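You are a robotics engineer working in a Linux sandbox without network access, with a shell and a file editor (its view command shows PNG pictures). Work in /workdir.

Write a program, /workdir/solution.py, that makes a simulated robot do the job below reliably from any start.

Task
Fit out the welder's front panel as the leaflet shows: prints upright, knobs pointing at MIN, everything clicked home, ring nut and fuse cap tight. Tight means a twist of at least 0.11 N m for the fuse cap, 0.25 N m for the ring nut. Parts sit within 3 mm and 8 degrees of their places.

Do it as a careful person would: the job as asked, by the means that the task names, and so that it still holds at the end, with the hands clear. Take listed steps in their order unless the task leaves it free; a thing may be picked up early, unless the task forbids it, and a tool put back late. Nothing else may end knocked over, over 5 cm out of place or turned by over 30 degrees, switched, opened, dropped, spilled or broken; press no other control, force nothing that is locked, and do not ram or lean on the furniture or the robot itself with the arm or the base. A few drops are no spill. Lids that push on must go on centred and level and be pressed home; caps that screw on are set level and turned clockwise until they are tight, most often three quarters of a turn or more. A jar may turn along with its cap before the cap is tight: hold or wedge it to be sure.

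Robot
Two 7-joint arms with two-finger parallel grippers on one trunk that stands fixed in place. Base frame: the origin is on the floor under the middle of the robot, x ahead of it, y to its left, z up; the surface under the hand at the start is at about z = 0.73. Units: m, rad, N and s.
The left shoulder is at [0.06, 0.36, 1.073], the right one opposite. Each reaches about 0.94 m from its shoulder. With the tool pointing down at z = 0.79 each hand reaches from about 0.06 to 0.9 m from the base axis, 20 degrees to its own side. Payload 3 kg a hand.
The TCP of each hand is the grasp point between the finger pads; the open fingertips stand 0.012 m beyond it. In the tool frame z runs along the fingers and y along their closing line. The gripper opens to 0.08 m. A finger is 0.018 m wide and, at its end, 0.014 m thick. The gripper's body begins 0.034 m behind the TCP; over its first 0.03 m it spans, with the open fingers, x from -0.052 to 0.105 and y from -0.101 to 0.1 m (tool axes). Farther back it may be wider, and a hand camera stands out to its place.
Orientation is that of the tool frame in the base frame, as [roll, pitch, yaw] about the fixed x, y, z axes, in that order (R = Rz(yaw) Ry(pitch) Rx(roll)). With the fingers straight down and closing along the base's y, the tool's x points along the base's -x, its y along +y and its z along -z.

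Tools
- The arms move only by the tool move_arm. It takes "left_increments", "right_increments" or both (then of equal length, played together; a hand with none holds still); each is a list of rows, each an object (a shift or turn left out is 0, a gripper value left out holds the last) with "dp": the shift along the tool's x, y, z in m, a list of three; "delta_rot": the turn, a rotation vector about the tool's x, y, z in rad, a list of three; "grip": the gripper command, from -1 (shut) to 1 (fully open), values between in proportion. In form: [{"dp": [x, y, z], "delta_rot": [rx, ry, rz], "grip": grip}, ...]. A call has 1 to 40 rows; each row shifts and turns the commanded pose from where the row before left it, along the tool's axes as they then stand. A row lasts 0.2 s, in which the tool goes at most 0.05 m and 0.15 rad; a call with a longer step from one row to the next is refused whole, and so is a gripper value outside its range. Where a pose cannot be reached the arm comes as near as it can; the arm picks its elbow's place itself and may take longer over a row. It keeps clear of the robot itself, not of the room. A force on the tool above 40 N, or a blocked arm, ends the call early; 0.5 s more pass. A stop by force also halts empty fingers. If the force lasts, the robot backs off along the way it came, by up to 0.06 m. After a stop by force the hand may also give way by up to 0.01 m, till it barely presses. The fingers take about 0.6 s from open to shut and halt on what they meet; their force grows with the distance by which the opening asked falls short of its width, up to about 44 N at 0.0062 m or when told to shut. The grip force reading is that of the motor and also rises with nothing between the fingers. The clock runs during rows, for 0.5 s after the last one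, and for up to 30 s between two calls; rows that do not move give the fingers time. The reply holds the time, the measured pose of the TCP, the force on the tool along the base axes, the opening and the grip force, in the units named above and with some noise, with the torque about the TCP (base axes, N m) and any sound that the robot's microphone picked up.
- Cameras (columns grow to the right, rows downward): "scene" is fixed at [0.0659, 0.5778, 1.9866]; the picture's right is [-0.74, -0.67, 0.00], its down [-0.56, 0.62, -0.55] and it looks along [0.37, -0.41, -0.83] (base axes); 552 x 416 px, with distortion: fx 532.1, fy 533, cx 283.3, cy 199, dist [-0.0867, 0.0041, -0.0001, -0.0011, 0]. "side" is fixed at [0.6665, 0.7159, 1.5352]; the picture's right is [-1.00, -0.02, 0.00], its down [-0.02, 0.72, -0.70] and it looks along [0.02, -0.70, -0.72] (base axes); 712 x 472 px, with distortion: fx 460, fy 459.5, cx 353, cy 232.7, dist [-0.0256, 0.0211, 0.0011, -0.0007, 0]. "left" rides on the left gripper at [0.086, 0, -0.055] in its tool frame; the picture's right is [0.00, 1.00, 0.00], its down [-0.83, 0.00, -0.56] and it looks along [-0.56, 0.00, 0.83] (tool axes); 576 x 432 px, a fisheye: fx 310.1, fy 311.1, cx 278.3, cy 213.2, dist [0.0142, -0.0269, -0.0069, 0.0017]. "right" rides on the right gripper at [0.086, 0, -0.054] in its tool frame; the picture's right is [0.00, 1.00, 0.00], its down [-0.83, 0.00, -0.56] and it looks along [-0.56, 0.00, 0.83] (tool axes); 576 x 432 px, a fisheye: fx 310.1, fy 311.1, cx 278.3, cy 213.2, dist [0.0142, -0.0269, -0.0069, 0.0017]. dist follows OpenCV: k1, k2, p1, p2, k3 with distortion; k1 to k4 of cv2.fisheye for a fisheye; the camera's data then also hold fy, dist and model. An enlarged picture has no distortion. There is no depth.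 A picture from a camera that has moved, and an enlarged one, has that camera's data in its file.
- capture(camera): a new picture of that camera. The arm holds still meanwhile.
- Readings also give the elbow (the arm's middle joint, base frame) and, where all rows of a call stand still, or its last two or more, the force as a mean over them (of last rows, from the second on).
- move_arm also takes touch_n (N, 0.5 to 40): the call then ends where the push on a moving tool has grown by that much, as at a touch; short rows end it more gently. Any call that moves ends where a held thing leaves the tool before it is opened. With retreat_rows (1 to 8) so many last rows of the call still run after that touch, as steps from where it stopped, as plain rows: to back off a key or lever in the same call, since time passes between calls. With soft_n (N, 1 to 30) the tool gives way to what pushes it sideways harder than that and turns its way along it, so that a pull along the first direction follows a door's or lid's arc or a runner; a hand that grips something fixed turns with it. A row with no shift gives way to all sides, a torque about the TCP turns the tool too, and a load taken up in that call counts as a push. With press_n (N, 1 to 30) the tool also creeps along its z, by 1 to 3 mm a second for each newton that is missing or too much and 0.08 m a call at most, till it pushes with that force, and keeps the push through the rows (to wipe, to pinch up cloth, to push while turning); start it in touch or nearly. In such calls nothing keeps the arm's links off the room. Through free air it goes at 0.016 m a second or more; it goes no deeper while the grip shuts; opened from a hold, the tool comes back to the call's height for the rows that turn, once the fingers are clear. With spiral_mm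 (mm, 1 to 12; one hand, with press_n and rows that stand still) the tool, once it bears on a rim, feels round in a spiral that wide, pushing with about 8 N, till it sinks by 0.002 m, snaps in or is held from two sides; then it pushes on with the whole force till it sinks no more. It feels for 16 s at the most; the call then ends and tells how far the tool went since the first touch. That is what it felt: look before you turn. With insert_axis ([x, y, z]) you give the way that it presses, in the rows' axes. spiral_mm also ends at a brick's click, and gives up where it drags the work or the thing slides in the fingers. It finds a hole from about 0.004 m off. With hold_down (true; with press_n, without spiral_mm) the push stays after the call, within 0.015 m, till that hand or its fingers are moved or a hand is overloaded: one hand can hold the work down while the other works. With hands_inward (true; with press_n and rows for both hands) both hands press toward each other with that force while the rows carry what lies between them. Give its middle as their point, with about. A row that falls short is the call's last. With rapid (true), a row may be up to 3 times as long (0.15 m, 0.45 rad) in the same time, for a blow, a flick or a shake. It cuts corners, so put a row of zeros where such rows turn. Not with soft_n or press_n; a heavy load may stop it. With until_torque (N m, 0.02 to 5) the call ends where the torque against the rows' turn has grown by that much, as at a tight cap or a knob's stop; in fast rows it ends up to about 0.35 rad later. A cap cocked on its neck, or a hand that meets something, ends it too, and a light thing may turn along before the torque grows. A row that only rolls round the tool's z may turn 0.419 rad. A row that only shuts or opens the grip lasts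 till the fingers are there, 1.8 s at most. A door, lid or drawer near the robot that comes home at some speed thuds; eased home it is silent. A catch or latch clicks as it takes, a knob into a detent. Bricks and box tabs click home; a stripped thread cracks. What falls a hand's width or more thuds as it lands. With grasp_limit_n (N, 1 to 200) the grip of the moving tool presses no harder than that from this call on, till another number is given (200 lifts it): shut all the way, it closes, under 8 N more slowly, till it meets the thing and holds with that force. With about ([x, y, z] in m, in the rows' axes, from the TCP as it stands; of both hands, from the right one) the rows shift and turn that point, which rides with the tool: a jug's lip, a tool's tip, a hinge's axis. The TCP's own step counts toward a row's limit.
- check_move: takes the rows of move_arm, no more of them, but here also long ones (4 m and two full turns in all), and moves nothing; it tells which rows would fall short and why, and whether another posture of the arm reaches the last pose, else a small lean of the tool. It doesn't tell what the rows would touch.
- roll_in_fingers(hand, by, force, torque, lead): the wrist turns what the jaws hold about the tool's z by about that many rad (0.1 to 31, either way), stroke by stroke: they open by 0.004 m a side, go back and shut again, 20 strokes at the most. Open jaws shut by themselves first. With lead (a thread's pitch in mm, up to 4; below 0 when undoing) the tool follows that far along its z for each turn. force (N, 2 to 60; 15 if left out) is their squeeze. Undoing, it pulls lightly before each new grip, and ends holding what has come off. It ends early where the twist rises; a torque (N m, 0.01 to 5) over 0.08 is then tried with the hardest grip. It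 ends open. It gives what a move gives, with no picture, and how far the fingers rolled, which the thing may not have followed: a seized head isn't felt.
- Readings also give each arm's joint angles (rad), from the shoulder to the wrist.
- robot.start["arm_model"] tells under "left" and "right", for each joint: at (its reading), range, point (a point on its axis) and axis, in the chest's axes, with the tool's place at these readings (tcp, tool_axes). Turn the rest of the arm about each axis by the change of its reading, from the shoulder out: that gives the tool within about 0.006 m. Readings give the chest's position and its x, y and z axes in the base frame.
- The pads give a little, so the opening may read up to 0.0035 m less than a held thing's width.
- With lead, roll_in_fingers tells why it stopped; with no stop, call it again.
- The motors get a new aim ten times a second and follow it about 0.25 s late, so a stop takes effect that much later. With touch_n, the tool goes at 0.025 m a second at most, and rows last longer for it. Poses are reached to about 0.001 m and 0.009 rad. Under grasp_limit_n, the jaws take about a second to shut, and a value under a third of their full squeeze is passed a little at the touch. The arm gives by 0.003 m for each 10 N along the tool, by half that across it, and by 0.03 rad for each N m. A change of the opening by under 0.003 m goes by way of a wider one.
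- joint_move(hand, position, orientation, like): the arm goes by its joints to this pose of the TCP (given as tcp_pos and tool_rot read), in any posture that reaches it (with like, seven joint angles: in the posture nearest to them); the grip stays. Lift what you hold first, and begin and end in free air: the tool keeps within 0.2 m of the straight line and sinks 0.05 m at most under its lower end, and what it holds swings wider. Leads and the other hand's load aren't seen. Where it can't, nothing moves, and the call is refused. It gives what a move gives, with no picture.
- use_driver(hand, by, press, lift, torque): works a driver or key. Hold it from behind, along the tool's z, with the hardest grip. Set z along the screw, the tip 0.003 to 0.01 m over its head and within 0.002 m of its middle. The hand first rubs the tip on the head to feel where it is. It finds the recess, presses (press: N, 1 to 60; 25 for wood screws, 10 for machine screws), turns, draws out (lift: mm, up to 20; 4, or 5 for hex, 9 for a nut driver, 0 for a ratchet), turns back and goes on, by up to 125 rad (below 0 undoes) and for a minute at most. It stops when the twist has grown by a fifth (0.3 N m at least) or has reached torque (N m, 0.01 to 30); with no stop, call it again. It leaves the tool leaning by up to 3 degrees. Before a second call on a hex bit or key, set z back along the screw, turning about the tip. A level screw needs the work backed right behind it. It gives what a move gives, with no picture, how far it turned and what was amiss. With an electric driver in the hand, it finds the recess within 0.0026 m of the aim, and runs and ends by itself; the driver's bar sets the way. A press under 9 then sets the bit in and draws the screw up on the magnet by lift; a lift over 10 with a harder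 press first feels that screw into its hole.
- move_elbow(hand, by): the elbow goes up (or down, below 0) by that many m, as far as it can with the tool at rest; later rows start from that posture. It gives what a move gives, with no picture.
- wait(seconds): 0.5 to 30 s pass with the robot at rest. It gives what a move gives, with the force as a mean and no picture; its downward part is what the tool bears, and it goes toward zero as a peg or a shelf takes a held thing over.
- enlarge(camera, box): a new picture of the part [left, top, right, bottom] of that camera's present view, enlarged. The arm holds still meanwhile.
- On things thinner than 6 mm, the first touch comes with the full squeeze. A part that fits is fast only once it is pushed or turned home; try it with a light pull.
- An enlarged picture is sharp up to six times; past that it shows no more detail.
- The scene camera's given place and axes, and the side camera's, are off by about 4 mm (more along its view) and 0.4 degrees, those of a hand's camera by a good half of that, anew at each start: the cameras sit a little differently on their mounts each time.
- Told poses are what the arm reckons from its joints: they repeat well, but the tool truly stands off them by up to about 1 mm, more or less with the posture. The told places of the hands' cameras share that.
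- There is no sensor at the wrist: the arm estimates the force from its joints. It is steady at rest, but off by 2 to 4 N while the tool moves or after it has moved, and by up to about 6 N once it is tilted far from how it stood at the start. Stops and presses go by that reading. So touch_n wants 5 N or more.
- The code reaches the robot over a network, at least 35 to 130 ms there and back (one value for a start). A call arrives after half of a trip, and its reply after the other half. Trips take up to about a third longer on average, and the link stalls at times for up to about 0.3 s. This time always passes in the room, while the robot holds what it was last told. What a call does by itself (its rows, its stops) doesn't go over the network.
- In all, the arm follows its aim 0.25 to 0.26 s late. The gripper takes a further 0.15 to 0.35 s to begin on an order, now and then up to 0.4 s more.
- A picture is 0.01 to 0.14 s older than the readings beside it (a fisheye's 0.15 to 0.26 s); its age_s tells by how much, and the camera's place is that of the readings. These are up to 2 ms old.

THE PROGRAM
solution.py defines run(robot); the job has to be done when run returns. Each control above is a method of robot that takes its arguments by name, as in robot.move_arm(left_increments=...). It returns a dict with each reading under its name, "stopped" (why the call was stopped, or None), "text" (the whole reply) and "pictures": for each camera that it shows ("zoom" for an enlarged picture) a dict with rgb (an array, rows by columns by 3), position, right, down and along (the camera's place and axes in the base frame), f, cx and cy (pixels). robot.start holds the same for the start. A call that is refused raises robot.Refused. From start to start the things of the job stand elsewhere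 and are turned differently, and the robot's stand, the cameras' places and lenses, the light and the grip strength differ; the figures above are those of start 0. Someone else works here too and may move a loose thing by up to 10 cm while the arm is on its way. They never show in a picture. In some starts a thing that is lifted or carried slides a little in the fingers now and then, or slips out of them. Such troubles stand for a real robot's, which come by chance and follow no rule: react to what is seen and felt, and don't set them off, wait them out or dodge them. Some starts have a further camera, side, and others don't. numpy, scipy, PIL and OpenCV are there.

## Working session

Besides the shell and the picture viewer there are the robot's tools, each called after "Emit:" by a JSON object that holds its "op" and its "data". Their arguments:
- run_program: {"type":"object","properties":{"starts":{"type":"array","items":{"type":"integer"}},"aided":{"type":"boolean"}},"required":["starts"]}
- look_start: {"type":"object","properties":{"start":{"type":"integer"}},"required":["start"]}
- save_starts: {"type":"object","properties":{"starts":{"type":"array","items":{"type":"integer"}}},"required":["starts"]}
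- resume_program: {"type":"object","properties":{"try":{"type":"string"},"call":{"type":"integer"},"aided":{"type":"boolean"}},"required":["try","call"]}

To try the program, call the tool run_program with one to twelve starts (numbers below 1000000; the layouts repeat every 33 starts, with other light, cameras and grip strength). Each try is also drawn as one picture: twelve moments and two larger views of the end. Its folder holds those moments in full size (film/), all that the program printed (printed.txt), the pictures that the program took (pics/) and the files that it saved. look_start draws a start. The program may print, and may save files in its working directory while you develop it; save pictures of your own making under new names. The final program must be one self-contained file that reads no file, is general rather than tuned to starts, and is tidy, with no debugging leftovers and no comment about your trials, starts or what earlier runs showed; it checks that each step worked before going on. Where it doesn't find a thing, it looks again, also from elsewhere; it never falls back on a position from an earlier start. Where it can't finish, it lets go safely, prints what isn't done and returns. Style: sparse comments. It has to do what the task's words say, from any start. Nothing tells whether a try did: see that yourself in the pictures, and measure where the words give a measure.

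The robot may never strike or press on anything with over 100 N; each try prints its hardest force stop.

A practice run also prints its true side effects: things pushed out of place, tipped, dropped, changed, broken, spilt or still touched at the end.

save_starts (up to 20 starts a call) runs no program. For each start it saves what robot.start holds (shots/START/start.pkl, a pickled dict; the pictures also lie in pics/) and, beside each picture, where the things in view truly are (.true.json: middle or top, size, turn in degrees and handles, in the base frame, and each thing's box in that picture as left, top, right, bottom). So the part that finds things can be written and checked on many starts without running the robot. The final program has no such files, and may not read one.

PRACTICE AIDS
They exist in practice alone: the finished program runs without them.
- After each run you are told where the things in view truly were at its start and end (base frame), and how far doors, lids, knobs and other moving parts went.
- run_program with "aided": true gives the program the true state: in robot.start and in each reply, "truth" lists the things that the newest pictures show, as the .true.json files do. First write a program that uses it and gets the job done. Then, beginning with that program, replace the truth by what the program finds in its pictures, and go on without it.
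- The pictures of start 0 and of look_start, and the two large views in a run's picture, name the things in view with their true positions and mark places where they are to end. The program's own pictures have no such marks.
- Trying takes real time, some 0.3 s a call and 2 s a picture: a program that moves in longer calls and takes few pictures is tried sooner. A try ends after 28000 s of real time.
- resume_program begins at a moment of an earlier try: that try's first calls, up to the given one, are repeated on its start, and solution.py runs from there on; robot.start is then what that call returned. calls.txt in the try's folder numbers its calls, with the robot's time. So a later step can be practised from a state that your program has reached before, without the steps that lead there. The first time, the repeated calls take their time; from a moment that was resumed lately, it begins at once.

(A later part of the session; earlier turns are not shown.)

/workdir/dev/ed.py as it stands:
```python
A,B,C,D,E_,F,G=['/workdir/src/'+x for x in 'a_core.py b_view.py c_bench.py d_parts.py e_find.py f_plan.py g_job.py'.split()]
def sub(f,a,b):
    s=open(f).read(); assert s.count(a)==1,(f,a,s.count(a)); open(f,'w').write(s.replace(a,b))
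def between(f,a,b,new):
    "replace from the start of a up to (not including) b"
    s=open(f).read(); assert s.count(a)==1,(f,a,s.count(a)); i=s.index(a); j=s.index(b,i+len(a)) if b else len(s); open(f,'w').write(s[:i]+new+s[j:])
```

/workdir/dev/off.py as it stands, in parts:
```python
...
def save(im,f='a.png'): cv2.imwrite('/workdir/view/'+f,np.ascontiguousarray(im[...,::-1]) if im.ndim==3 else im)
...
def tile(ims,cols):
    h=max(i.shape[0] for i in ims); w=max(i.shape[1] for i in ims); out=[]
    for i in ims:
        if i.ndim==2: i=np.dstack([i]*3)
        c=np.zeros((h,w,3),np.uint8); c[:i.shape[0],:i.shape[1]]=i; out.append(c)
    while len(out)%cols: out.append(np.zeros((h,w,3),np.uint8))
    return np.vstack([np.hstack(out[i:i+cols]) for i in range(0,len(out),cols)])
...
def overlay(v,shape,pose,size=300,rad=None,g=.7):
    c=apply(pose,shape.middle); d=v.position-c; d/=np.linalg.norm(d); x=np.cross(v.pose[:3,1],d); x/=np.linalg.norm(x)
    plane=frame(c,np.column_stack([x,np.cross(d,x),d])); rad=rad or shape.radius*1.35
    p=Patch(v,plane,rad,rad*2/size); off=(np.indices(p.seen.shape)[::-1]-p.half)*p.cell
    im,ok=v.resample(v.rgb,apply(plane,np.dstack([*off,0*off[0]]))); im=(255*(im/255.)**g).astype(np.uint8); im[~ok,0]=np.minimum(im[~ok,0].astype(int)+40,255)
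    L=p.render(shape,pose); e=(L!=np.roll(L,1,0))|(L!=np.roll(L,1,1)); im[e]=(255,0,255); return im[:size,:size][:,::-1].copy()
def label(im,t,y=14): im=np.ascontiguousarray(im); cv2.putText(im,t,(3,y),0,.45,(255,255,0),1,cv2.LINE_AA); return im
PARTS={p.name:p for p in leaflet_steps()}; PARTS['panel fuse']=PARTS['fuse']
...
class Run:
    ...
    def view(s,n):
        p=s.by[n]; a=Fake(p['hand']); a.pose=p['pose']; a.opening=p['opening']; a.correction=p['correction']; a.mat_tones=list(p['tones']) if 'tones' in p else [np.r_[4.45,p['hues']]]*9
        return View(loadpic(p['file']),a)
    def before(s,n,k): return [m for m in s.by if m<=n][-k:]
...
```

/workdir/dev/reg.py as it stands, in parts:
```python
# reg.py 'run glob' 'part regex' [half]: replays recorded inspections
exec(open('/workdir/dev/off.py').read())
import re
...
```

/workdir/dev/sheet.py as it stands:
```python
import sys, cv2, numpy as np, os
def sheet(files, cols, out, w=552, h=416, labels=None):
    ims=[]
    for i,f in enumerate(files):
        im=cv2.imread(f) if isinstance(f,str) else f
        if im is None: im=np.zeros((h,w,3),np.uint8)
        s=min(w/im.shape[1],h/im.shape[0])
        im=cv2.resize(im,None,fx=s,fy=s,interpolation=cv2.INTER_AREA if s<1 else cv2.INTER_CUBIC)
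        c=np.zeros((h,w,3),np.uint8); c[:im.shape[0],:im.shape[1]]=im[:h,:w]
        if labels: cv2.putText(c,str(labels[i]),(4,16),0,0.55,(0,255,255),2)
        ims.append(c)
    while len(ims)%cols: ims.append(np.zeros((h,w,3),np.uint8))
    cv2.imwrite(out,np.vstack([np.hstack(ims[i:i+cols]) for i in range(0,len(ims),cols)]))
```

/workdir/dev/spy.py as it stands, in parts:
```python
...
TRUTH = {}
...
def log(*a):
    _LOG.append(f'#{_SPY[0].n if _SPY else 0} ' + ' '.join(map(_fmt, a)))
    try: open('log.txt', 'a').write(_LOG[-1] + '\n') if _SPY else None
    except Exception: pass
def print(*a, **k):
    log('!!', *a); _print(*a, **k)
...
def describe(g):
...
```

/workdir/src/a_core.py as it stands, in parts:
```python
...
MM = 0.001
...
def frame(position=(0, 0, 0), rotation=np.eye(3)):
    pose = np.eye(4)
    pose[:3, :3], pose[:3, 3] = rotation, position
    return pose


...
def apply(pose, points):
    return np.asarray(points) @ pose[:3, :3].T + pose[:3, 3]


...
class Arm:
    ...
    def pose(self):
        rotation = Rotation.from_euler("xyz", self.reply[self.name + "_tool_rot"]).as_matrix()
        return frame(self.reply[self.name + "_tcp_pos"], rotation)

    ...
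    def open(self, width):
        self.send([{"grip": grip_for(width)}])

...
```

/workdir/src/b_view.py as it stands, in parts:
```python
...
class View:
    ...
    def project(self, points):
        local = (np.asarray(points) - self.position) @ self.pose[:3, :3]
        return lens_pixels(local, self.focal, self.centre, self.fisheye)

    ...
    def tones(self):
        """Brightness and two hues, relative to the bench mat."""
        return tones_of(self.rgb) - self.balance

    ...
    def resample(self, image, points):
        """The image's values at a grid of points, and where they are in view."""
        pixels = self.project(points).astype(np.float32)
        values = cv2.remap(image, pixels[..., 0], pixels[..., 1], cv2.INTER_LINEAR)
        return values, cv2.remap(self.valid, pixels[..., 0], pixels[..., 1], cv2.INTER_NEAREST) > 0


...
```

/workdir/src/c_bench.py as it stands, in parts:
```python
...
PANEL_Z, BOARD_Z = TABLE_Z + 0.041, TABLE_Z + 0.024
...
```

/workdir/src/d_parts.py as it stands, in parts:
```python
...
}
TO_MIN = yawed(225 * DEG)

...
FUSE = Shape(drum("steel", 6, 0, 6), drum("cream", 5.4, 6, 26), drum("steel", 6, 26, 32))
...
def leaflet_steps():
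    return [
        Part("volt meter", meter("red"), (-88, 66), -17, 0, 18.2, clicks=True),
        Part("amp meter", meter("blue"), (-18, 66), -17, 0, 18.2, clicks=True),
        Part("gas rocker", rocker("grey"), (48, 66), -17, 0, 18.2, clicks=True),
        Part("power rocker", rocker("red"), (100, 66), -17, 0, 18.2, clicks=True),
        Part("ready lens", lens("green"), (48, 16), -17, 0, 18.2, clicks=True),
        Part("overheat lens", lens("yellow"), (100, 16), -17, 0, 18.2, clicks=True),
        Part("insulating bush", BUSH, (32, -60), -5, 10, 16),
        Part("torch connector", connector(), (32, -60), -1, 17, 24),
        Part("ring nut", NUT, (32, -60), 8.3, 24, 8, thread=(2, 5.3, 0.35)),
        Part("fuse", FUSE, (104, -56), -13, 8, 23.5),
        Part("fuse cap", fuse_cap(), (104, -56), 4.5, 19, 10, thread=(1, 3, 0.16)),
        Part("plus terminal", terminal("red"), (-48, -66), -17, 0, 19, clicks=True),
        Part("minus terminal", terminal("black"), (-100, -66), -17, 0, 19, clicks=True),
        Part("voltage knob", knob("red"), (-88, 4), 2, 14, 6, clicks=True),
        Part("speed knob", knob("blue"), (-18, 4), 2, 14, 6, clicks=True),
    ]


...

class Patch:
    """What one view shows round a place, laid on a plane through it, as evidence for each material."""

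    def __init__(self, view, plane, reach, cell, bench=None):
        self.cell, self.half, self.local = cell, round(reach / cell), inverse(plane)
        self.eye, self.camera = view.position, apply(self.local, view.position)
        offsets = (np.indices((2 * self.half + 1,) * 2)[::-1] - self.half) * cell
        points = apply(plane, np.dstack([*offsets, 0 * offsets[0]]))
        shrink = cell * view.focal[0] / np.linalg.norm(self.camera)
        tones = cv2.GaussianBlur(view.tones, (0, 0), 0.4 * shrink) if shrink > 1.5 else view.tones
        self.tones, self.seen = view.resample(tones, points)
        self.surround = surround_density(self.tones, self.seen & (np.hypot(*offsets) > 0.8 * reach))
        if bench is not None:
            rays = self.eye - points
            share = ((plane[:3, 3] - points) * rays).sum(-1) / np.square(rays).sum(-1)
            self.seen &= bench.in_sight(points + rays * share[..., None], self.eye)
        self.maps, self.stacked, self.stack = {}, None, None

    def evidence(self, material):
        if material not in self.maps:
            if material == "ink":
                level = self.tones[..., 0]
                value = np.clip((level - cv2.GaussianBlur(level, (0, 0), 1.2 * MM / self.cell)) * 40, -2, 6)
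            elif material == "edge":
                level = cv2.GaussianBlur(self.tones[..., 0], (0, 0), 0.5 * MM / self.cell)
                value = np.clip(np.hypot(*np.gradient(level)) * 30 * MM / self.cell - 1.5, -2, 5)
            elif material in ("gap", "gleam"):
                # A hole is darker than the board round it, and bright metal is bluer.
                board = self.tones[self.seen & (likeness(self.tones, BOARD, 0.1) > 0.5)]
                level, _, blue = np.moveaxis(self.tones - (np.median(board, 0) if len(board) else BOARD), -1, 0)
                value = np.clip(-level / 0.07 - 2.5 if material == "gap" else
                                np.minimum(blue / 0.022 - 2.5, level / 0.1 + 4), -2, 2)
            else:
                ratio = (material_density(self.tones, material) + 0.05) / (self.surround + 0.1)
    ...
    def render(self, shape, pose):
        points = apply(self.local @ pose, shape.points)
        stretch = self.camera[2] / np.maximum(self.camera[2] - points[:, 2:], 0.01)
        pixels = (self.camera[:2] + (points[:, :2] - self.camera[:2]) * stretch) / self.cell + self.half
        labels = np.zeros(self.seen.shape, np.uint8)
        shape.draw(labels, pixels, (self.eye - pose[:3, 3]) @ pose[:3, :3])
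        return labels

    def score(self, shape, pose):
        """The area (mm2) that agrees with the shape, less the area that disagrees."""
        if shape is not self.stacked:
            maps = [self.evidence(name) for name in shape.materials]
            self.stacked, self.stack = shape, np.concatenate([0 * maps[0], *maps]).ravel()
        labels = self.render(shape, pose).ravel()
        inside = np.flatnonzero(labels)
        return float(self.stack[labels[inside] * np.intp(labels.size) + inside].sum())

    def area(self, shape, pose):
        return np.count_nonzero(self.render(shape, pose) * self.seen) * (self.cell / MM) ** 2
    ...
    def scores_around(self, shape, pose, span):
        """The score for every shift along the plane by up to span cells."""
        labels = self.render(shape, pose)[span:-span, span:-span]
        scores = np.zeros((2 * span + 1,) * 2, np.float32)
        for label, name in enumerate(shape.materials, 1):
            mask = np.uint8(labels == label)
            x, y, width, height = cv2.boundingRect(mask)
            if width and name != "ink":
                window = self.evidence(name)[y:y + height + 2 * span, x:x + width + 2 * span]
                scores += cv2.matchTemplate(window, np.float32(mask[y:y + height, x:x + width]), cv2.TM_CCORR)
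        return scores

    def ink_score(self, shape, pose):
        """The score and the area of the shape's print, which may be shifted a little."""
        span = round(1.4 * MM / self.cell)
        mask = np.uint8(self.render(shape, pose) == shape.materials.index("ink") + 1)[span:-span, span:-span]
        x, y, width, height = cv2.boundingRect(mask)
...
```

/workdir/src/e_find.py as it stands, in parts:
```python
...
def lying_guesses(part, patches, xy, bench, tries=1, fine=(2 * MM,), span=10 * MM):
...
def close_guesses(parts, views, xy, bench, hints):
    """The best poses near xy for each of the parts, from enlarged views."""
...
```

```bash
cd /workdir; export OMP_NUM_THREADS=1; cat > /tmp/b2.py <<'E'
exec(open('/workdir/dev/off.py').read())
import time
ims=[]
for run,n,k,name in (('025_start144',119,2,'amp meter'),('025_start144',129,4,'amp meter'),('025_start162',426,3,'overheat lens'),('025_start162',376,4,'overheat lens')):
    R=Run(run); part=PARTS[name]
    ns=R.before(n,k); V=[R.view(m) for m in ns]; t=[R.by[m]['truth'][name] for m in ns if name in R.by[m]['truth']][-1]; TRUTH[part.name]=t; print(run,n,t)
    xy=np.array(t['centre'][:2]); B=R.B
    B.floor=np.where(B.panel,np.minimum(B.floor,PANEL_Z),B.floor) if 1 else B.floor
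    P=[Patch(v,frame(t['centre']),part.shape.radius+.032,MM if k<4 else 1.25*MM,B) for v in V]
    G=sorted(lying_guesses(part,P,xy,B,4),key=lambda g:-g.score)
    print([describe(g) for g in G])
    best=G[0]
    for p in P:
        L=p.render(best.shape,best.pose); print([(m,round(float(p.evidence(m)[L==i+1].sum()),0),round((L==i+1).sum()*(p.cell/MM)**2)) for i,m in enumerate(best.shape.materials)], np.median(p.tones[L==1+best.shape.materials.index('black' if 'meter' in name else 'shade')],0), np.median(p.tones[L==0],0))
    for v,p in list(zip(V,P))[:2]:
        ims+=[overlay(v,part.shape,best.pose,250,.04),cv2.resize(np.uint8(np.clip(p.evidence('black' if 'meter' in name else 'shade')/(p.cell/MM)**2*127+128,0,255)),(250,250)),cv2.resize(np.uint8(np.clip(p.evidence(part.shape.colour)/(p.cell/MM)**2*127+128,0,255)),(250,250))]
save(tile(ims,6))
E
rm -f view/a.png; python3 /tmp/b2.py
```

```text
025_start144 119 {'name': 'amp meter', 'centre': [0.7, -0.03, 0.784], 'size': [0.049, 0.03, 0.024], 'yaw': -74.0, 'tilt': 81, 'foot_top_z': [0.768, 0.801]}
['16/69/w29 e-0.4,0.6,z-1.2 T79/81', '8/42/w5 e0.4,1.6 T79/81', '-4/33/w0 e1.0,0.8 T156/81', '-4/33/w0 e1.0,0.1 T162/81']
[('black', 95.0, 1186), ('blue', 238.0, 333), ('white', 34.0, 123)] [-0.332  0.295  0.12 ] [0.    0.219 0.138]
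[('black', 164.0, 1798), ('blue', 0.0, 0), ('white', 0.0, 0)] [-0.291  0.296  0.12 ] [0.    0.245 0.149]
025_start144 129 {'name': 'amp meter', 'centre': [0.7, -0.03, 0.784], 'size': [0.049, 0.03, 0.024], 'yaw': -74.0, 'tilt': 81, 'foot_top_z': [0.768, 0.801]}
['17/69/w42 e1.5,-0.4,z-1.9 T80/81', '8/47/w7 e3.0,-0.7 T79/81', '2/33/w0 FAR@0.712,-0.019 T147/81', '1/33/w0 e10.1,5.7,z-13.1 T143/81']
[('black', 89.0, 1575), ('blue', 693.0, 838), ('white', -47.0, 239)] [-0.538  0.294  0.137] [-0.334  0.268  0.155]
[('black', 183.0, 1145), ('blue', 334.0, 414), ('white', -19.0, 155)] [-0.617  0.291  0.128] [-0.397  0.257  0.168]
[('black', -333.0, 1997), ('blue', 76.0, 320), ('white', -86.0, 131)] [-0.548  0.293  0.131] [0.104 0.286 0.135]
[('black', 542.0, 1884), ('blue', 0.0, 0), ('white', 0.0, 0)] [-0.642  0.289  0.128] [-0.36   0.268  0.159]
025_start162 426 {'name': 'overheat lens', 'centre': [0.676, -0.138, 0.778], 'size': [0.017, 0.017, 0.03], 'yaw': -68.0, 'tilt': 80, 'foot_top_z': [0.764, 0.793]}
['18/39/w5 e-2.4,1.4,z-2.8 T54/80', '14/47/w4 e-0.6,1.1 T68/80', '11/37/w2 e-3.6,5.4 T74/80', '9/41/w2 e-5.1,5.2,z1.1 T82/80']
[('shade', -13.0, 38), ('steel', 40.0, 105), ('yellow', 95.0, 222)] [-0.001 -0.076 -0.158] [-0.068  0.257  0.162]
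[('shade', 0.0, 0), ('steel', 15.0, 115), ('yellow', 144.0, 270)] [nan nan nan] [-0.068  0.26   0.155]
[('shade', -40.0, 204), ('steel', -41.0, 155), ('yellow', 24.0, 175)] [-0.555  0.29   0.118] [-0.036  0.274  0.149]
025_start162 376 {'name': 'overheat lens', 'centre': [0.676, -0.138, 0.778], 'size': [0.017, 0.017, 0.03], 'yaw': -68.0, 'tilt': 80, 'foot_top_z': [0.764, 0.793]}
['14/42/w5 e-1.3,1.7,z-1.0 T68/80', '12/39/w3 e-0.6,1.8 T69/80', '12/45/w4 e-0.7,-0.2,z-1.3 T65/80', '-2/-45/w0 FAR@0.677,-0.117 T129/80']
[('shade', 46.0, 134), ('steel', 48.0, 177), ('yellow', 269.0, 327)] [-0.522  0.126  0.034] [-0.349  0.26   0.15 ]
[('shade', -35.0, 134), ('steel', 90.0, 127), ('yellow', 121.0, 172)] [-0.525  0.252  0.103] [-0.438  0.249  0.179]
[('shade', 34.0, 308), ('steel', -108.0, 247), ('yellow', -41.0, 294)] [-0.99   0.263  0.133] [0.386 0.301 0.111]
[('shade', -94.0, 314), ('steel', -14.0, 194), ('yellow', 28.0, 95)] [-0.479  0.281  0.11 ] [-0.183  0.267  0.151]
numpy/_core/fromnumeric.py:3860: RuntimeWarning: Mean of empty slice.
  return _methods._mean(a, axis=axis, dtype=dtype,
numpy/_core/_methods.py:136: RuntimeWarning: invalid value encountered in divide
  ret = um.true_divide(
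```

View /workdir/view/a.png

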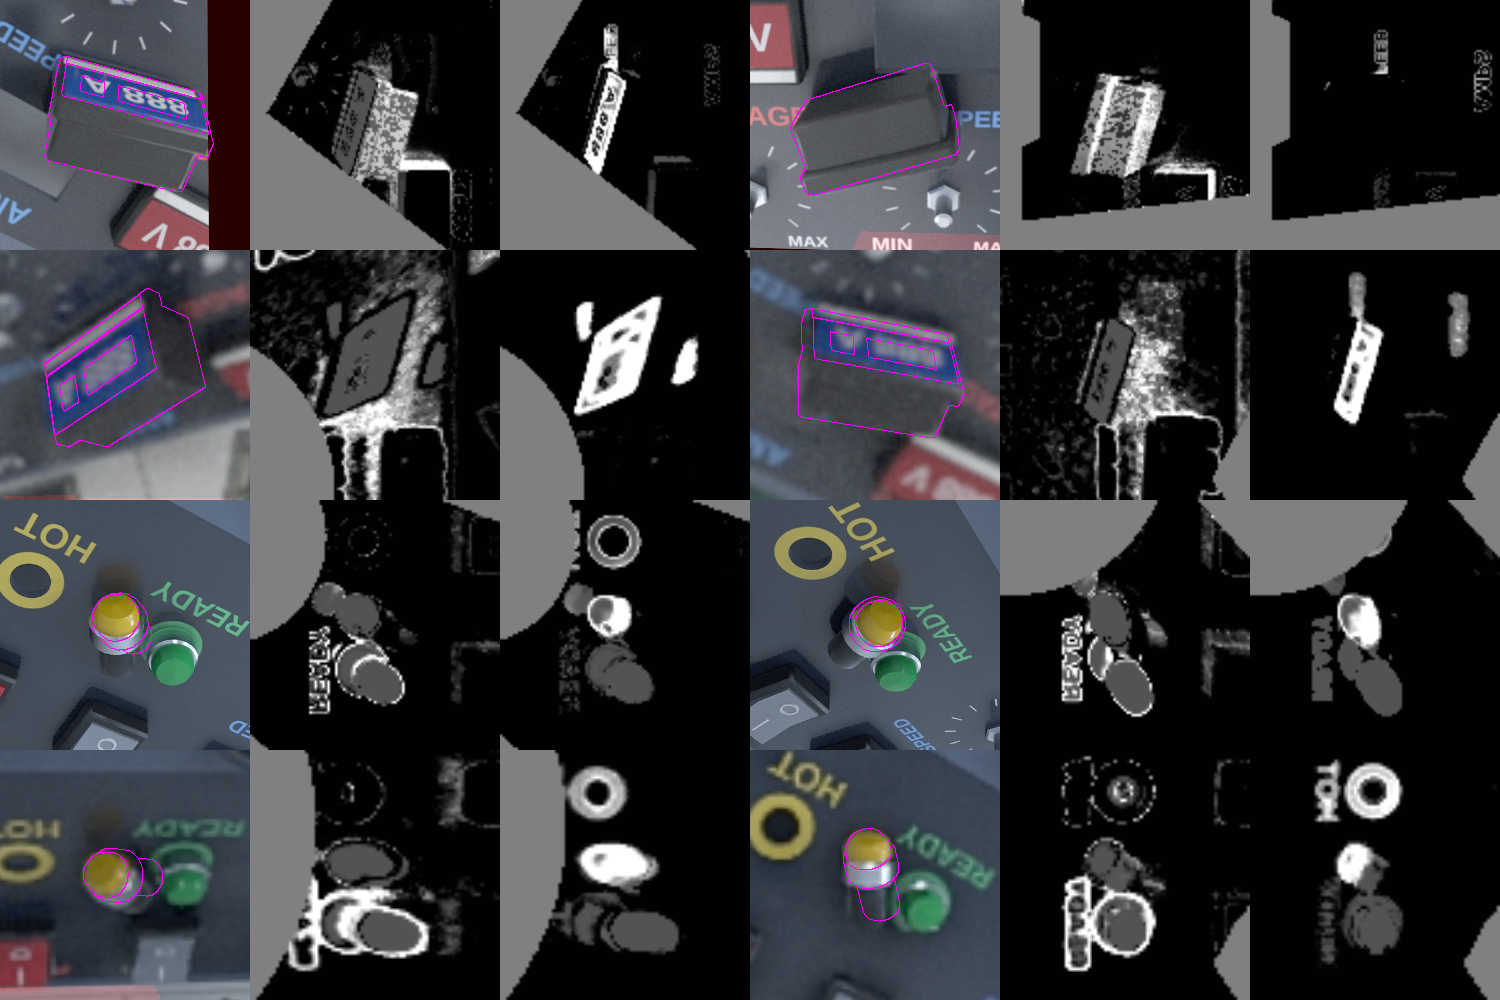

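```bash
cd /workdir; export OMP_NUM_THREADS=1; cat > /tmp/b3.py <<'E'
exec(open('/workdir/dev/off.py').read())
ims=[]
for run,n0 in (('025_start135',548),('025_start140',704),('025_start160',635),('025_start162',590),('025_start164',860)):
    R=Run(run); ns=[n for n in R.by if n>n0 and 'panel fuse' in R.by[n]['truth']][:3]
    t=R.by[ns[0]]['truth']['panel fuse']; print(run,ns,t)
    for n in ns:
        v=R.view(n); c=np.array(t['centre']); d=v.position-c; d/=np.linalg.norm(d); x=np.cross(v.pose[:3,1],d); x/=np.linalg.norm(x)
        plane=frame(c,np.column_stack([x,np.cross(d,x),d])); off=(np.indices((300,300))[::-1]-150)*.0003
        im,ok=v.resample(v.rgb,apply(plane,np.dstack([*off,0*off[0]]))); ims.append(label((255*(im/255.)**.75).astype(np.uint8)[:,::-1].copy(),f'{run[-3:]} #{n} {np.linalg.norm(v.position-c):.2f}'))
save(tile([ims[j*3+i] for i in range(3) for j in range(5)],5))
E
rm -f view/a.png; python3 /tmp/b3.py; grep -n "fuse" runs/025_start164/log.txt | cut -c1-200 | sed -n '/860/,$p' | head -30
```

```text
025_start135 [554, 556, 558] {'name': 'panel fuse', 'centre': [0.598, -0.239, 0.746], 'size': [0.006, 0.006, 0.032], 'yaw': -99.0, 'tilt': 0, 'foot_top_z': [0.73, 0.762]}
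025_start140 [707, 710, 712] {'name': 'panel fuse', 'centre': [0.536, -0.343, 0.764], 'size': [0.006, 0.006, 0.032], 'yaw': -86.0, 'tilt': 28, 'foot_top_z': [0.748, 0.779]}
025_start160 [640, 642, 644] {'name': 'panel fuse', 'centre': [0.651, -0.172, 0.754], 'size': [0.006, 0.006, 0.032], 'yaw': -90.0, 'tilt': 11, 'foot_top_z': [0.738, 0.771]}
025_start162 [592, 594, 597] {'name': 'panel fuse', 'centre': [0.577, -0.265, 0.77], 'size': [0.006, 0.006, 0.032], 'yaw': -96.0, 'tilt': 0, 'foot_top_z': [0.754, 0.786]}
025_start164 [863, 866, 869] {'name': 'panel fuse', 'centre': [0.571, -0.201, 0.757], 'size': [0.006, 0.006, 0.032], 'yaw': -84.0, 'tilt': 90, 'foot_top_z': [0.753, 0.761]}
209:#860 DROP fuse [0.5951 -0.1413 0.8643]
210:#860 !! the fuse slipped out of the fingers
211:#869 fuse [0.5951 -0.1413] [-62/13/w0 FAR@0.709,-0.121 T90/90, 0/33/w0 FAR@0.632,-0.104 T106/90, -64/-49/w0 FAR@0.635,-0.230 T0/90, -70/-57/w0 FAR@0.699,-0.177 T0/90, -34/-51/w0 FAR@0.676,-0.066 T
212:#880 fuse [0.6555 -0.2769] [-22/-40/w0 FAR@0.589,-0.361 T0/90, -14/-25/w0 e13.2,0.1,z-7.0 T0/90, -8/-21/w0 e-11.9,-2.8,z-7.0 T0/90]
214:#894 fuse [0.6603 0.3326] [20/-0/w0 FAR@0.581,0.402 T0/90, 32/18/w11 FAR@0.589,0.240 T0/90, 25/5/w2 FAR@0.582,0.404 T0/90]
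218:#914 fuse [0.5951 -0.3113] [0/33/w0 FAR@0.601,-0.371 T94/90, 0/33/w0 FAR@0.584,-0.372 T88/90, -17/14/w0 FAR@0.590,-0.370 T133/90, 5/3/w0 FAR@0.637,-0.318 T92/90]
219:#928 fuse [0.5951 0.0287] [-61/-23/w0 FAR@0.547,0.025 T0/90, -51/1/w0 FAR@0.552,0.141 T0/90, -52/-15/w0 FAR@0.570,0.089 T103/90, -26/-17/w0 FAR@0.575,0.076 T175/90]
221:#941 fuse [0.4251 -0.1413] [-12/27/w0 FAR@0.563,-0.103 T0/90, 0/33/w0 FAR@0.548,-0.266 T0/90]
223:#958 fuse [0.7651 -0.1413] [0/33/w0 FAR@0.828,-0.165 T0/90, -63/-30/w0 FAR@0.732,-0.189 T0/90, -96/-76/w0 FAR@0.719,-0.207 T0/90, -95/-76/w0 FAR@0.698,-0.206 T0/90, -31/-52/w0 FAR@0.667,-0.093 T0/
224:#975 fuse [0.4251 -0.3113] [-99/-78/w0 FAR@0.536,-0.281 T90/90, 0/33/w0 FAR@0.580,-0.359 T87/90]
225:#989 fuse [0.4251 0.0287] [-74/-43/w0 FAR@0.461,-0.019 T0/90, -65/-16/w0 FAR@0.443,0.018 T90/90]
228:#1004 fuse [0.7651 -0.3113] [-72/-46/w0 FAR@0.739,-0.379 T0/90, -83/-49/w0 FAR@0.745,-0.342 T0/90, 0/33/w0 FAR@0.646,-0.195 T113/90, -43/-59/w0 FAR@0.634,-0.230 T0/90]
229:#1018 fuse [0.7651 0.0287] [-53/-15/w0 FAR@0.778,0.118 T0/90, -50/-8/w0 FAR@0.778,0.069 T0/90, 0/33/w0 FAR@0.827,0.080 T0/90, 0/33/w0 FAR@0.827,0.098 T0/90, -16/7/w0 FAR@0.734,0.060 T0/90, -78/-50
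230:#1024 fuse [0.5951 0.1987] [-41/-9/w0 FAR@0.633,0.172 T0/90, -52/-13/w0 FAR@0.705,0.172 T0/90, 0/33/w0 FAR@0.711,0.316 T69/90, -51/-52/w0 FAR@0.660,0.287 T0/90, -72/-51/w0 FAR@0.694,0.181 T0/90, -
232:#1037 fuse [0.5951 -0.4813] [0/33/w0 FAR@0.578,-0.357 T89/90, 0/33/w0 FAR@0.531,-0.372 T89/90, 10/38/w4 FAR@0.587,-0.368 T131/90, -17/8/w0 FAR@0.567,-0.368 T68/90]
233:#1046 fuse [0.4251 0.1987] [-52/-49/w0 FAR@0.493,0.189 T0/90, 0/33/w0 FAR@0.505,0.327 T0/90]
234:#1053 fuse [0.7651 0.1987] [60/46/w41 FAR@0.760,0.165 T0/90, -44/-20/w0 FAR@0.671,0.185 T0/90, -66/-50/w0 FAR@0.679,0.229 T115/90, -65/-57/w0 FAR@0.703,0.230 T127/90, 0/33/w0 FAR@0.646,0.082 T153/
235:#1059 inspect fuse left 3 []
237:#1070 fuse [0.4251 -0.4813] [-100/-84/w0 FAR@0.418,-0.439 T90/90, -100/-83/w0 FAR@0.442,-0.430 T90/90]
239:#1082 fuse [0.7651 -0.4813] [0/33/w0 FAR@0.684,-0.340 T107/90, 0/33/w0 FAR@0.697,-0.349 T84/90, -82/-58/w0 FAR@0.717,-0.381 T161/90, -97/-73/w0 FAR@0.697,-0.376 T164/90, 0/33/w0 FAR@0.809,-0.576 T
240:#1092 inspect fuse left 3 [fuse:36/20/w65 FAR@0.591,0.241 T0/90]
241:#1092 !! there is no way to take the fuse
242:#1092 !! not done: the fuse
246:#1110 inspect fuse cap right 3 [fuse cap:82/80/w1756 e1.0,0.5 y2.5, fuse cap:80/80/w1137 e0.5,0.4 T179/0, fuse cap:80/79/w1135 e0.4,0.3 T180/0]
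247:#1111 plan fuse cap right final 0.2 pitch 0 at [0.0 0.0 22.0] w 22 open 34 rel 34 goal [0.6043 -0.0733 0.7752] tilt 0
251:#1123 DROP fuse cap [0.5932 -0.1918 0.8649]
252:#1123 !! the fuse cap slipped out of the fingers
257:#1191 inspect fuse cap right 3 [fuse cap:76/73/w993 e1.2,0.4 T82/88, fuse cap:70/70/w442 e-0.3,0.8 T93/88, fuse cap:61/62/w111 e0.6,0.9 T0/88]
258:#1192 plan fuse cap right stage 5.7 pitch 60 at [7.5 -2.7 18.0] w 22 open 34 rel 34 goal [0.4205 0.1119 0.7319] tilt 10
262:#1214 inspect fuse cap right 3 [fuse cap:97/94/w3162 e0.6,1.0 y1.0, fuse cap:94/93/w1909 e0.6,0.8 T179/0, fuse cap:94/93/w1902 e0.6,0.8 T179/0]
```

View /workdir/view/a.png

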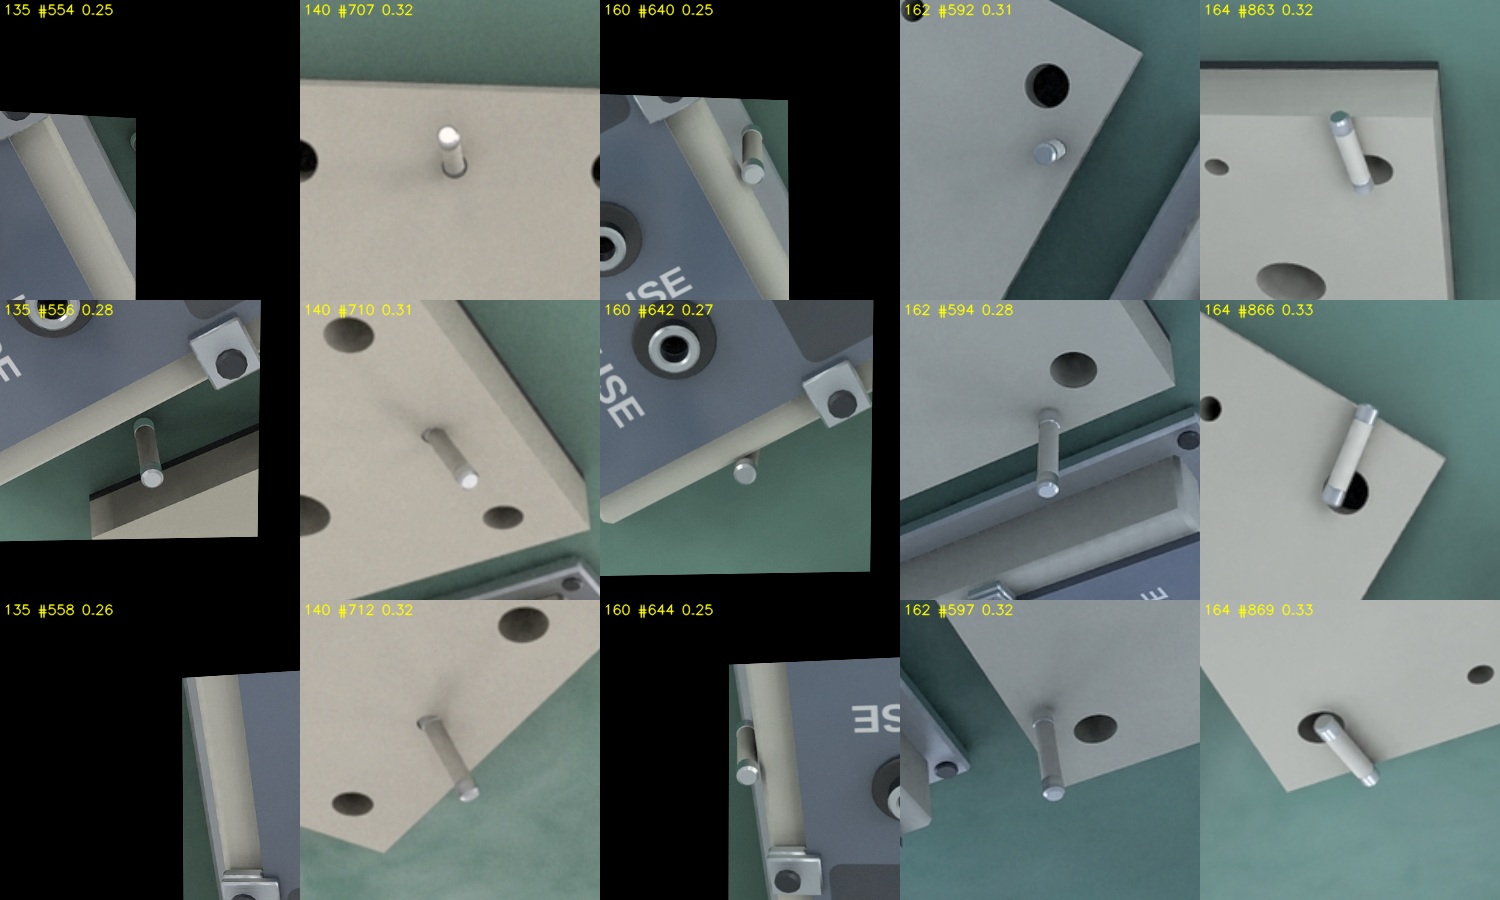

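```bash
cd /workdir; export OMP_NUM_THREADS=1; cat > /tmp/b4.py <<'E'
exec(open('/workdir/dev/off.py').read())
import re,time
part=PARTS['fuse']; ims=[]
for d in sorted(glob.glob('/workdir/runs/025*')):
    if not os.path.exists(d+'/data.pkl'): continue
    R=Run(d.split('/')[-1]); dropped=False; k=0
    for l in open(d+'/log.txt'):
        if 'fuse slipped' in l: dropped=True
        m=re.match(r'#(\d+) (fuse \[|inspect fuse (left|right))',l)
        if not (m and dropped): continue
        ns=R.before(int(m[1]),3); ts=[R.by[n]['truth']['panel fuse'] for n in R.by if n>=ns[0] and 'panel fuse' in R.by[n]['truth']]
        if not ts: continue
        t=TRUTH['panel fuse']=ts[0]; V=[R.view(n) for n in ns]; c=np.array(t['centre'])
        if not all(np.abs(v.project(c)/v.rgb.shape[1::-1]-.5).max()<.47 for v in V): continue
        k+=1
        if k>3: break
        t0=time.time(); G=sorted(close_guesses([part],V,c[:2]+(.001,-.001),R.B,{}),key=lambda g:-g.worth)
        print(d[-3:],m[1],m[2][:7],t['centre'],t['tilt'],[describe(g)+f' s{g.score:.0f}' for g in G[:3]],f'{time.time()-t0:.0f}s',flush=True)
E
python3 /tmp/b4.py
```

```text
135 567 fuse [ [0.598, -0.239, 0.746] 0 [] 1s
135 580 fuse [ [0.598, -0.239, 0.746] 0 [] 1s
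135 609 fuse [ [0.598, -0.239, 0.746] 0 [] 1s
140 712 fuse [ [0.536, -0.343, 0.764] 28 [] 1s
140 721 fuse [ [0.536, -0.343, 0.764] 28 [] 1s
160 644 inspect [0.651, -0.172, 0.754] 11 [] 1s
160 654 fuse [ [0.651, -0.172, 0.754] 11 [] 1s
160 715 fuse [ [0.651, -0.172, 0.754] 11 [] 1s
162 597 fuse [ [0.577, -0.265, 0.77] 0 [] 1s
162 605 fuse [ [0.577, -0.265, 0.77] 0 [] 1s
162 623 fuse [ [0.577, -0.265, 0.77] 0 [] 1s
164 869 fuse [ [0.571, -0.201, 0.757] 90 [] 1s
164 880 fuse [ [0.571, -0.201, 0.757] 90 [] 1s
164 914 fuse [ [0.571, -0.201, 0.757] 90 [] 1s
```

```bash
cd /workdir; export OMP_NUM_THREADS=1; cat > /tmp/fz.py <<'E'
exec(open('/workdir/dev/off.py').read())
import re,time
part=PARTS['fuse']
def cases(most=3):
  for d in sorted(glob.glob('/workdir/runs/025*')):
    if not os.path.exists(d+'/data.pkl'): continue
    R=Run(d.split('/')[-1]); dropped=False; k=0
    for l in open(d+'/log.txt'):
        if 'fuse slipped' in l: dropped=True
        if 'mounted fuse' in l: dropped=False
        m=re.match(r'#(\d+) (fuse \[|inspect fuse (left|right))',l)
        if not (m and dropped): continue
        ns=R.before(int(m[1]),3); ts=[R.by[n]['truth']['panel fuse'] for n in R.by if n>=ns[0] and 'panel fuse' in R.by[n]['truth']]
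        if not ts: continue
        t=TRUTH['panel fuse']=ts[0]; V=[R.view(n) for n in ns]; c=np.array(t['centre'])
        if not all(np.abs(v.project(c)/v.rgb.shape[1::-1]-.5).max()<.47 for v in V): continue
        k+=1
        if k>most: break
        yield f'{d[-3:]} {m[1]}',R,V,t,c
E
cat > /tmp/b5.py <<'E'
exec(open('/tmp/fz.py').read())
ims=[]
for name,R,V,t,c in cases(1):
    print(name,t['centre'],t['tilt'],[v.rgb.shape for v in V],[round(np.linalg.norm(v.position-c)/v.focal[0]*1000,2) for v in V])
    for v in V:
        p=Patch(v,frame(c),.04,.4*MM)
        q=np.uint8(np.clip(p.tones*(60,200,200)+128,0,255)); bg=cv2.medianBlur(q,45); d=(q.astype(np.float32)-bg)/(60,200,200)
        odd=np.clip(np.linalg.norm(d/(.06,.02,.02),axis=-1)-2.5,-2,2)
        off=(np.indices(p.seen.shape)[::-1]-p.half)*p.cell
        im,ok=v.resample(v.rgb,c+np.dstack([*off,0*off[0]]))
        hue=np.uint8(np.clip((p.tones[...,2]-.05)*900+128,0,255))
        ims+=[im[20:-20,20:-20],np.uint8(odd*63+128)[20:-20,20:-20],hue[20:-20,20:-20]]
save(tile(ims,9))
E
rm -f view/a.png; python3 /tmp/b5.py
```

```text
135 567 [0.598, -0.239, 0.746] 0 [(576, 576, 3), (576, 576, 3), (576, 576, 3)] [np.float64(0.52), np.float64(0.53), np.float64(0.5)]
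140 712 [0.536, -0.343, 0.764] 28 [(576, 576, 3), (576, 576, 3), (576, 576, 3)] [np.float64(0.5), np.float64(0.5), np.float64(0.5)]
160 644 [0.651, -0.172, 0.754] 11 [(576, 576, 3), (576, 576, 3), (576, 576, 3)] [np.float64(0.19), np.float64(0.2), np.float64(0.19)]
162 597 [0.577, -0.265, 0.77] 0 [(576, 576, 3), (576, 576, 3), (576, 576, 3)] [np.float64(0.48), np.float64(0.43), np.float64(0.49)]
164 869 [0.571, -0.201, 0.757] 90 [(576, 576, 3), (576, 576, 3), (576, 576, 3)] [np.float64(0.49), np.float64(0.5), np.float64(0.51)]
```

View /workdir/view/a.png

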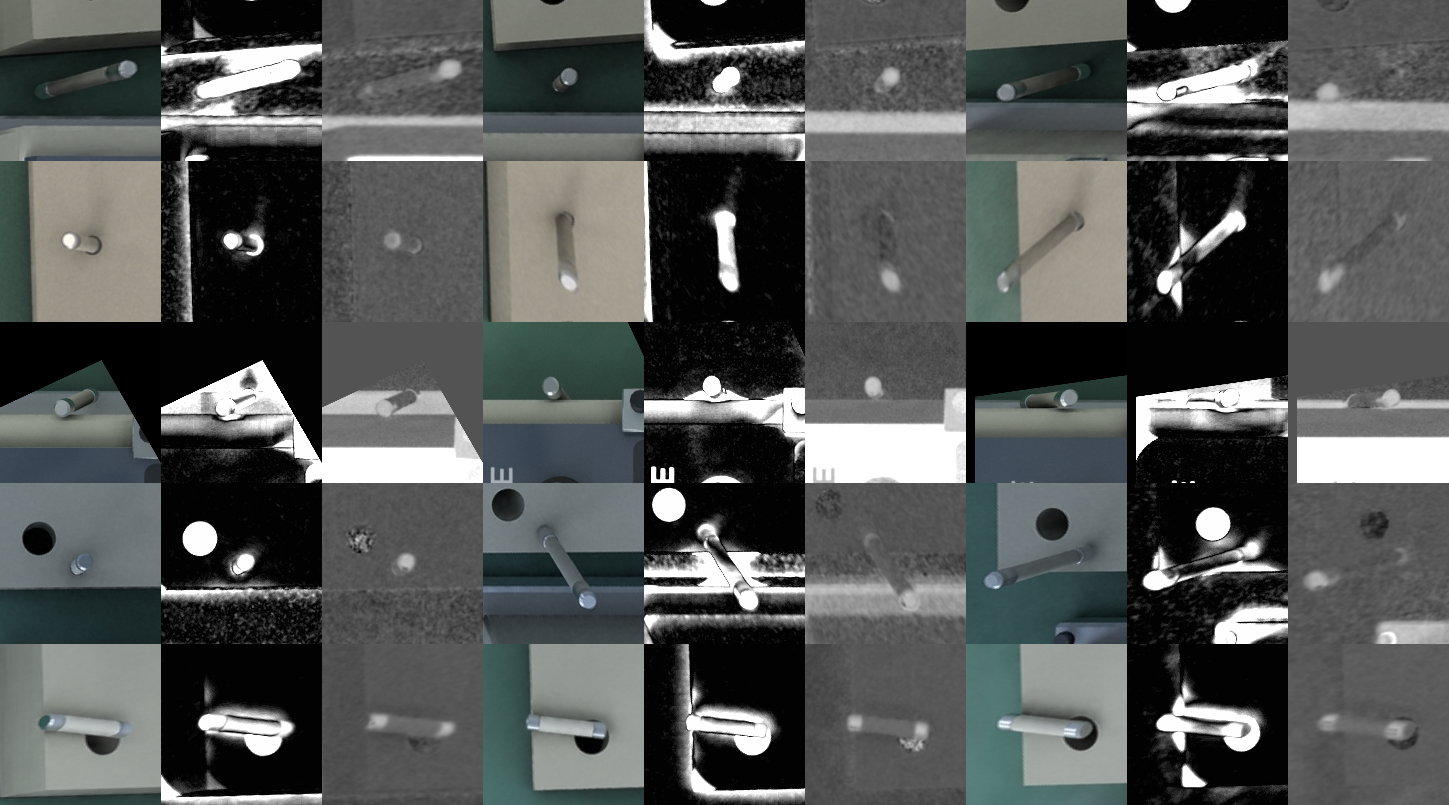

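```bash
cd /workdir; export OMP_NUM_THREADS=1; rm -rf /tmp/src_bak5; cp -r src /tmp/src_bak5; cat > /tmp/e1.py <<'E'
exec(open('/workdir/dev/ed.py').read())
sub(D,'''class Patch:
    """What one view''','''def edge_field(image, blur, floor):
    """The edges' directions as the cosine and sine of twice their angle, whatever their contrast."""
    dy, dx = np.gradient(cv2.GaussianBlur(image, (0, 0), blur), axis=(0, 1))
    xx, yy, xy = (np.atleast_3d(product).sum(2) for product in (dx * dx, dy * dy, dx * dy))
    return np.dstack([xx - yy, 2 * xy]) / (cv2.GaussianBlur(xx + yy, (0, 0), 3 * blur) + floor ** 2)[..., None]


class Patch:
    """What one view''')
sub(D,'''        self.maps, self.stacked, self.stack = {}, None, None
''','''        self.maps, self.stacked, self.stack = {}, None, None
        self.on_panel = bench is not None and bench.height(plane[:3, 3], bench.jig)

    @functools.cached_property
    def edges(self):
        field = edge_field(self.tones, max(0.4 * MM / self.cell, 0.7), 0.02 * self.cell / MM)
        seen = cv2.erode(np.uint8(self.seen), np.ones((7, 7), np.uint8))
        return np.float32(field * seen[..., None] * EDGE_W * self.cell / MM)

    def outline(self, shape, labels):
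        """The drawn shape's edges and the box round them, where colours alone do not tell it from the ground."""
        x, y, width, height = cv2.boundingRect(labels[3:-3, 3:-3])
        if not (width and (self.on_panel or shape is FUSE)):
            return None, None
        box = slice(y, y + height + 6), slice(x, x + width + 6)
        return edge_field(np.float32(labels[box]), 0.7, 0.05), box
''')
sub(D,'''        labels = self.render(shape, pose).ravel()
        inside = np.flatnonzero(labels)
        return float(self.stack[labels[inside] * np.intp(labels.size) + inside].sum())
''','''        labels = self.render(shape, pose)
        inside, (outline, box) = np.flatnonzero(labels), self.outline(shape, labels)
        score = self.stack[labels.ravel()[inside] * np.intp(labels.size) + inside].sum()
        return float(score + (np.vdot(outline, self.edges[box]) if box else 0))
''')
sub(D,'''                scores += cv2.matchTemplate(window, np.float32(mask[y:y + height, x:x + width]), cv2.TM_CCORR)
        return scores
''','''                scores += cv2.matchTemplate(window, np.float32(mask[y:y + height, x:x + width]), cv2.TM_CCORR)
        outline, box = self.outline(shape, labels)
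        if box:
            window = self.edges[tuple(slice(side.start, side.stop + 2 * span) for side in box)]
            scores += cv2.matchTemplate(window, outline, cv2.TM_CCORR)
        return scores
''')
sub(D,'TO_MIN = yawed','EDGE_W = 0.3\nTO_MIN = yawed')
E
python3 /tmp/e1.py; sed -i "s/for p in P:/for p in P[:0]:/" /tmp/b2.py; sed -i "s/cv2.resize(np.uint8(np.clip(p.evidence(part.shape.colour)\/(p.cell\/MM)\*\*2\*127+128,0,255)),(250,250))/cv2.resize(np.uint8(np.clip(np.linalg.norm(p.edges,axis=-1)\/(p.cell\/MM)\/EDGE_W*100,0,255)),(250,250))/" /tmp/b2.py; rm -f view/a.png; time python3 /tmp/b2.py
```

```text
025_start144 119 {'name': 'amp meter', 'centre': [0.7, -0.03, 0.784], 'size': [0.049, 0.03, 0.024], 'yaw': -74.0, 'tilt': 81, 'foot_top_z': [0.768, 0.801]}
['32/75/w135 e-0.6,0.2 T79/81', '32/70/w122 e-0.6,-0.1 T80/81', '3/33/w1 e-0.6,2.3 T176/81', '3/33/w0 e-0.4,1.9 T174/81']
025_start144 129 {'name': 'amp meter', 'centre': [0.7, -0.03, 0.784], 'size': [0.049, 0.03, 0.024], 'yaw': -74.0, 'tilt': 81, 'foot_top_z': [0.768, 0.801]}
['32/65/w138 e0.2,-0.0,z-1.7 T78/81', '17/50/w32 e1.2,-0.7,z2.2 T77/81', '1/33/w0 e8.6,0.8,z-6.8 T151/81', '1/33/w0 e7.3,-0.4,z-10.3 T148/81']
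025_start162 426 {'name': 'overheat lens', 'centre': [0.676, -0.138, 0.778], 'size': [0.017, 0.017, 0.03], 'yaw': -68.0, 'tilt': 80, 'foot_top_z': [0.764, 0.793]}
['46/52/w56 e0.7,0.3 T71/80', '39/55/w45 e-0.0,2.1 T79/80', '25/42/w14 e-4.7,5.1,z1.3 T83/80', '22/36/w10 e-6.4,5.3 T79/80']
025_start162 376 {'name': 'overheat lens', 'centre': [0.676, -0.138, 0.778], 'size': [0.017, 0.017, 0.03], 'yaw': -68.0, 'tilt': 80, 'foot_top_z': [0.764, 0.793]}
['37/51/w45 e0.7,0.1 T73/80', '36/49/w41 e0.6,0.2 T73/80', '35/51/w39 e0.7,0.7 T78/80', '-5/-37/w0 e3.2,13.8,z-4.0 T67/80']
real	0m4.456s
user	0m4.305s
sys	0m0.132s
```

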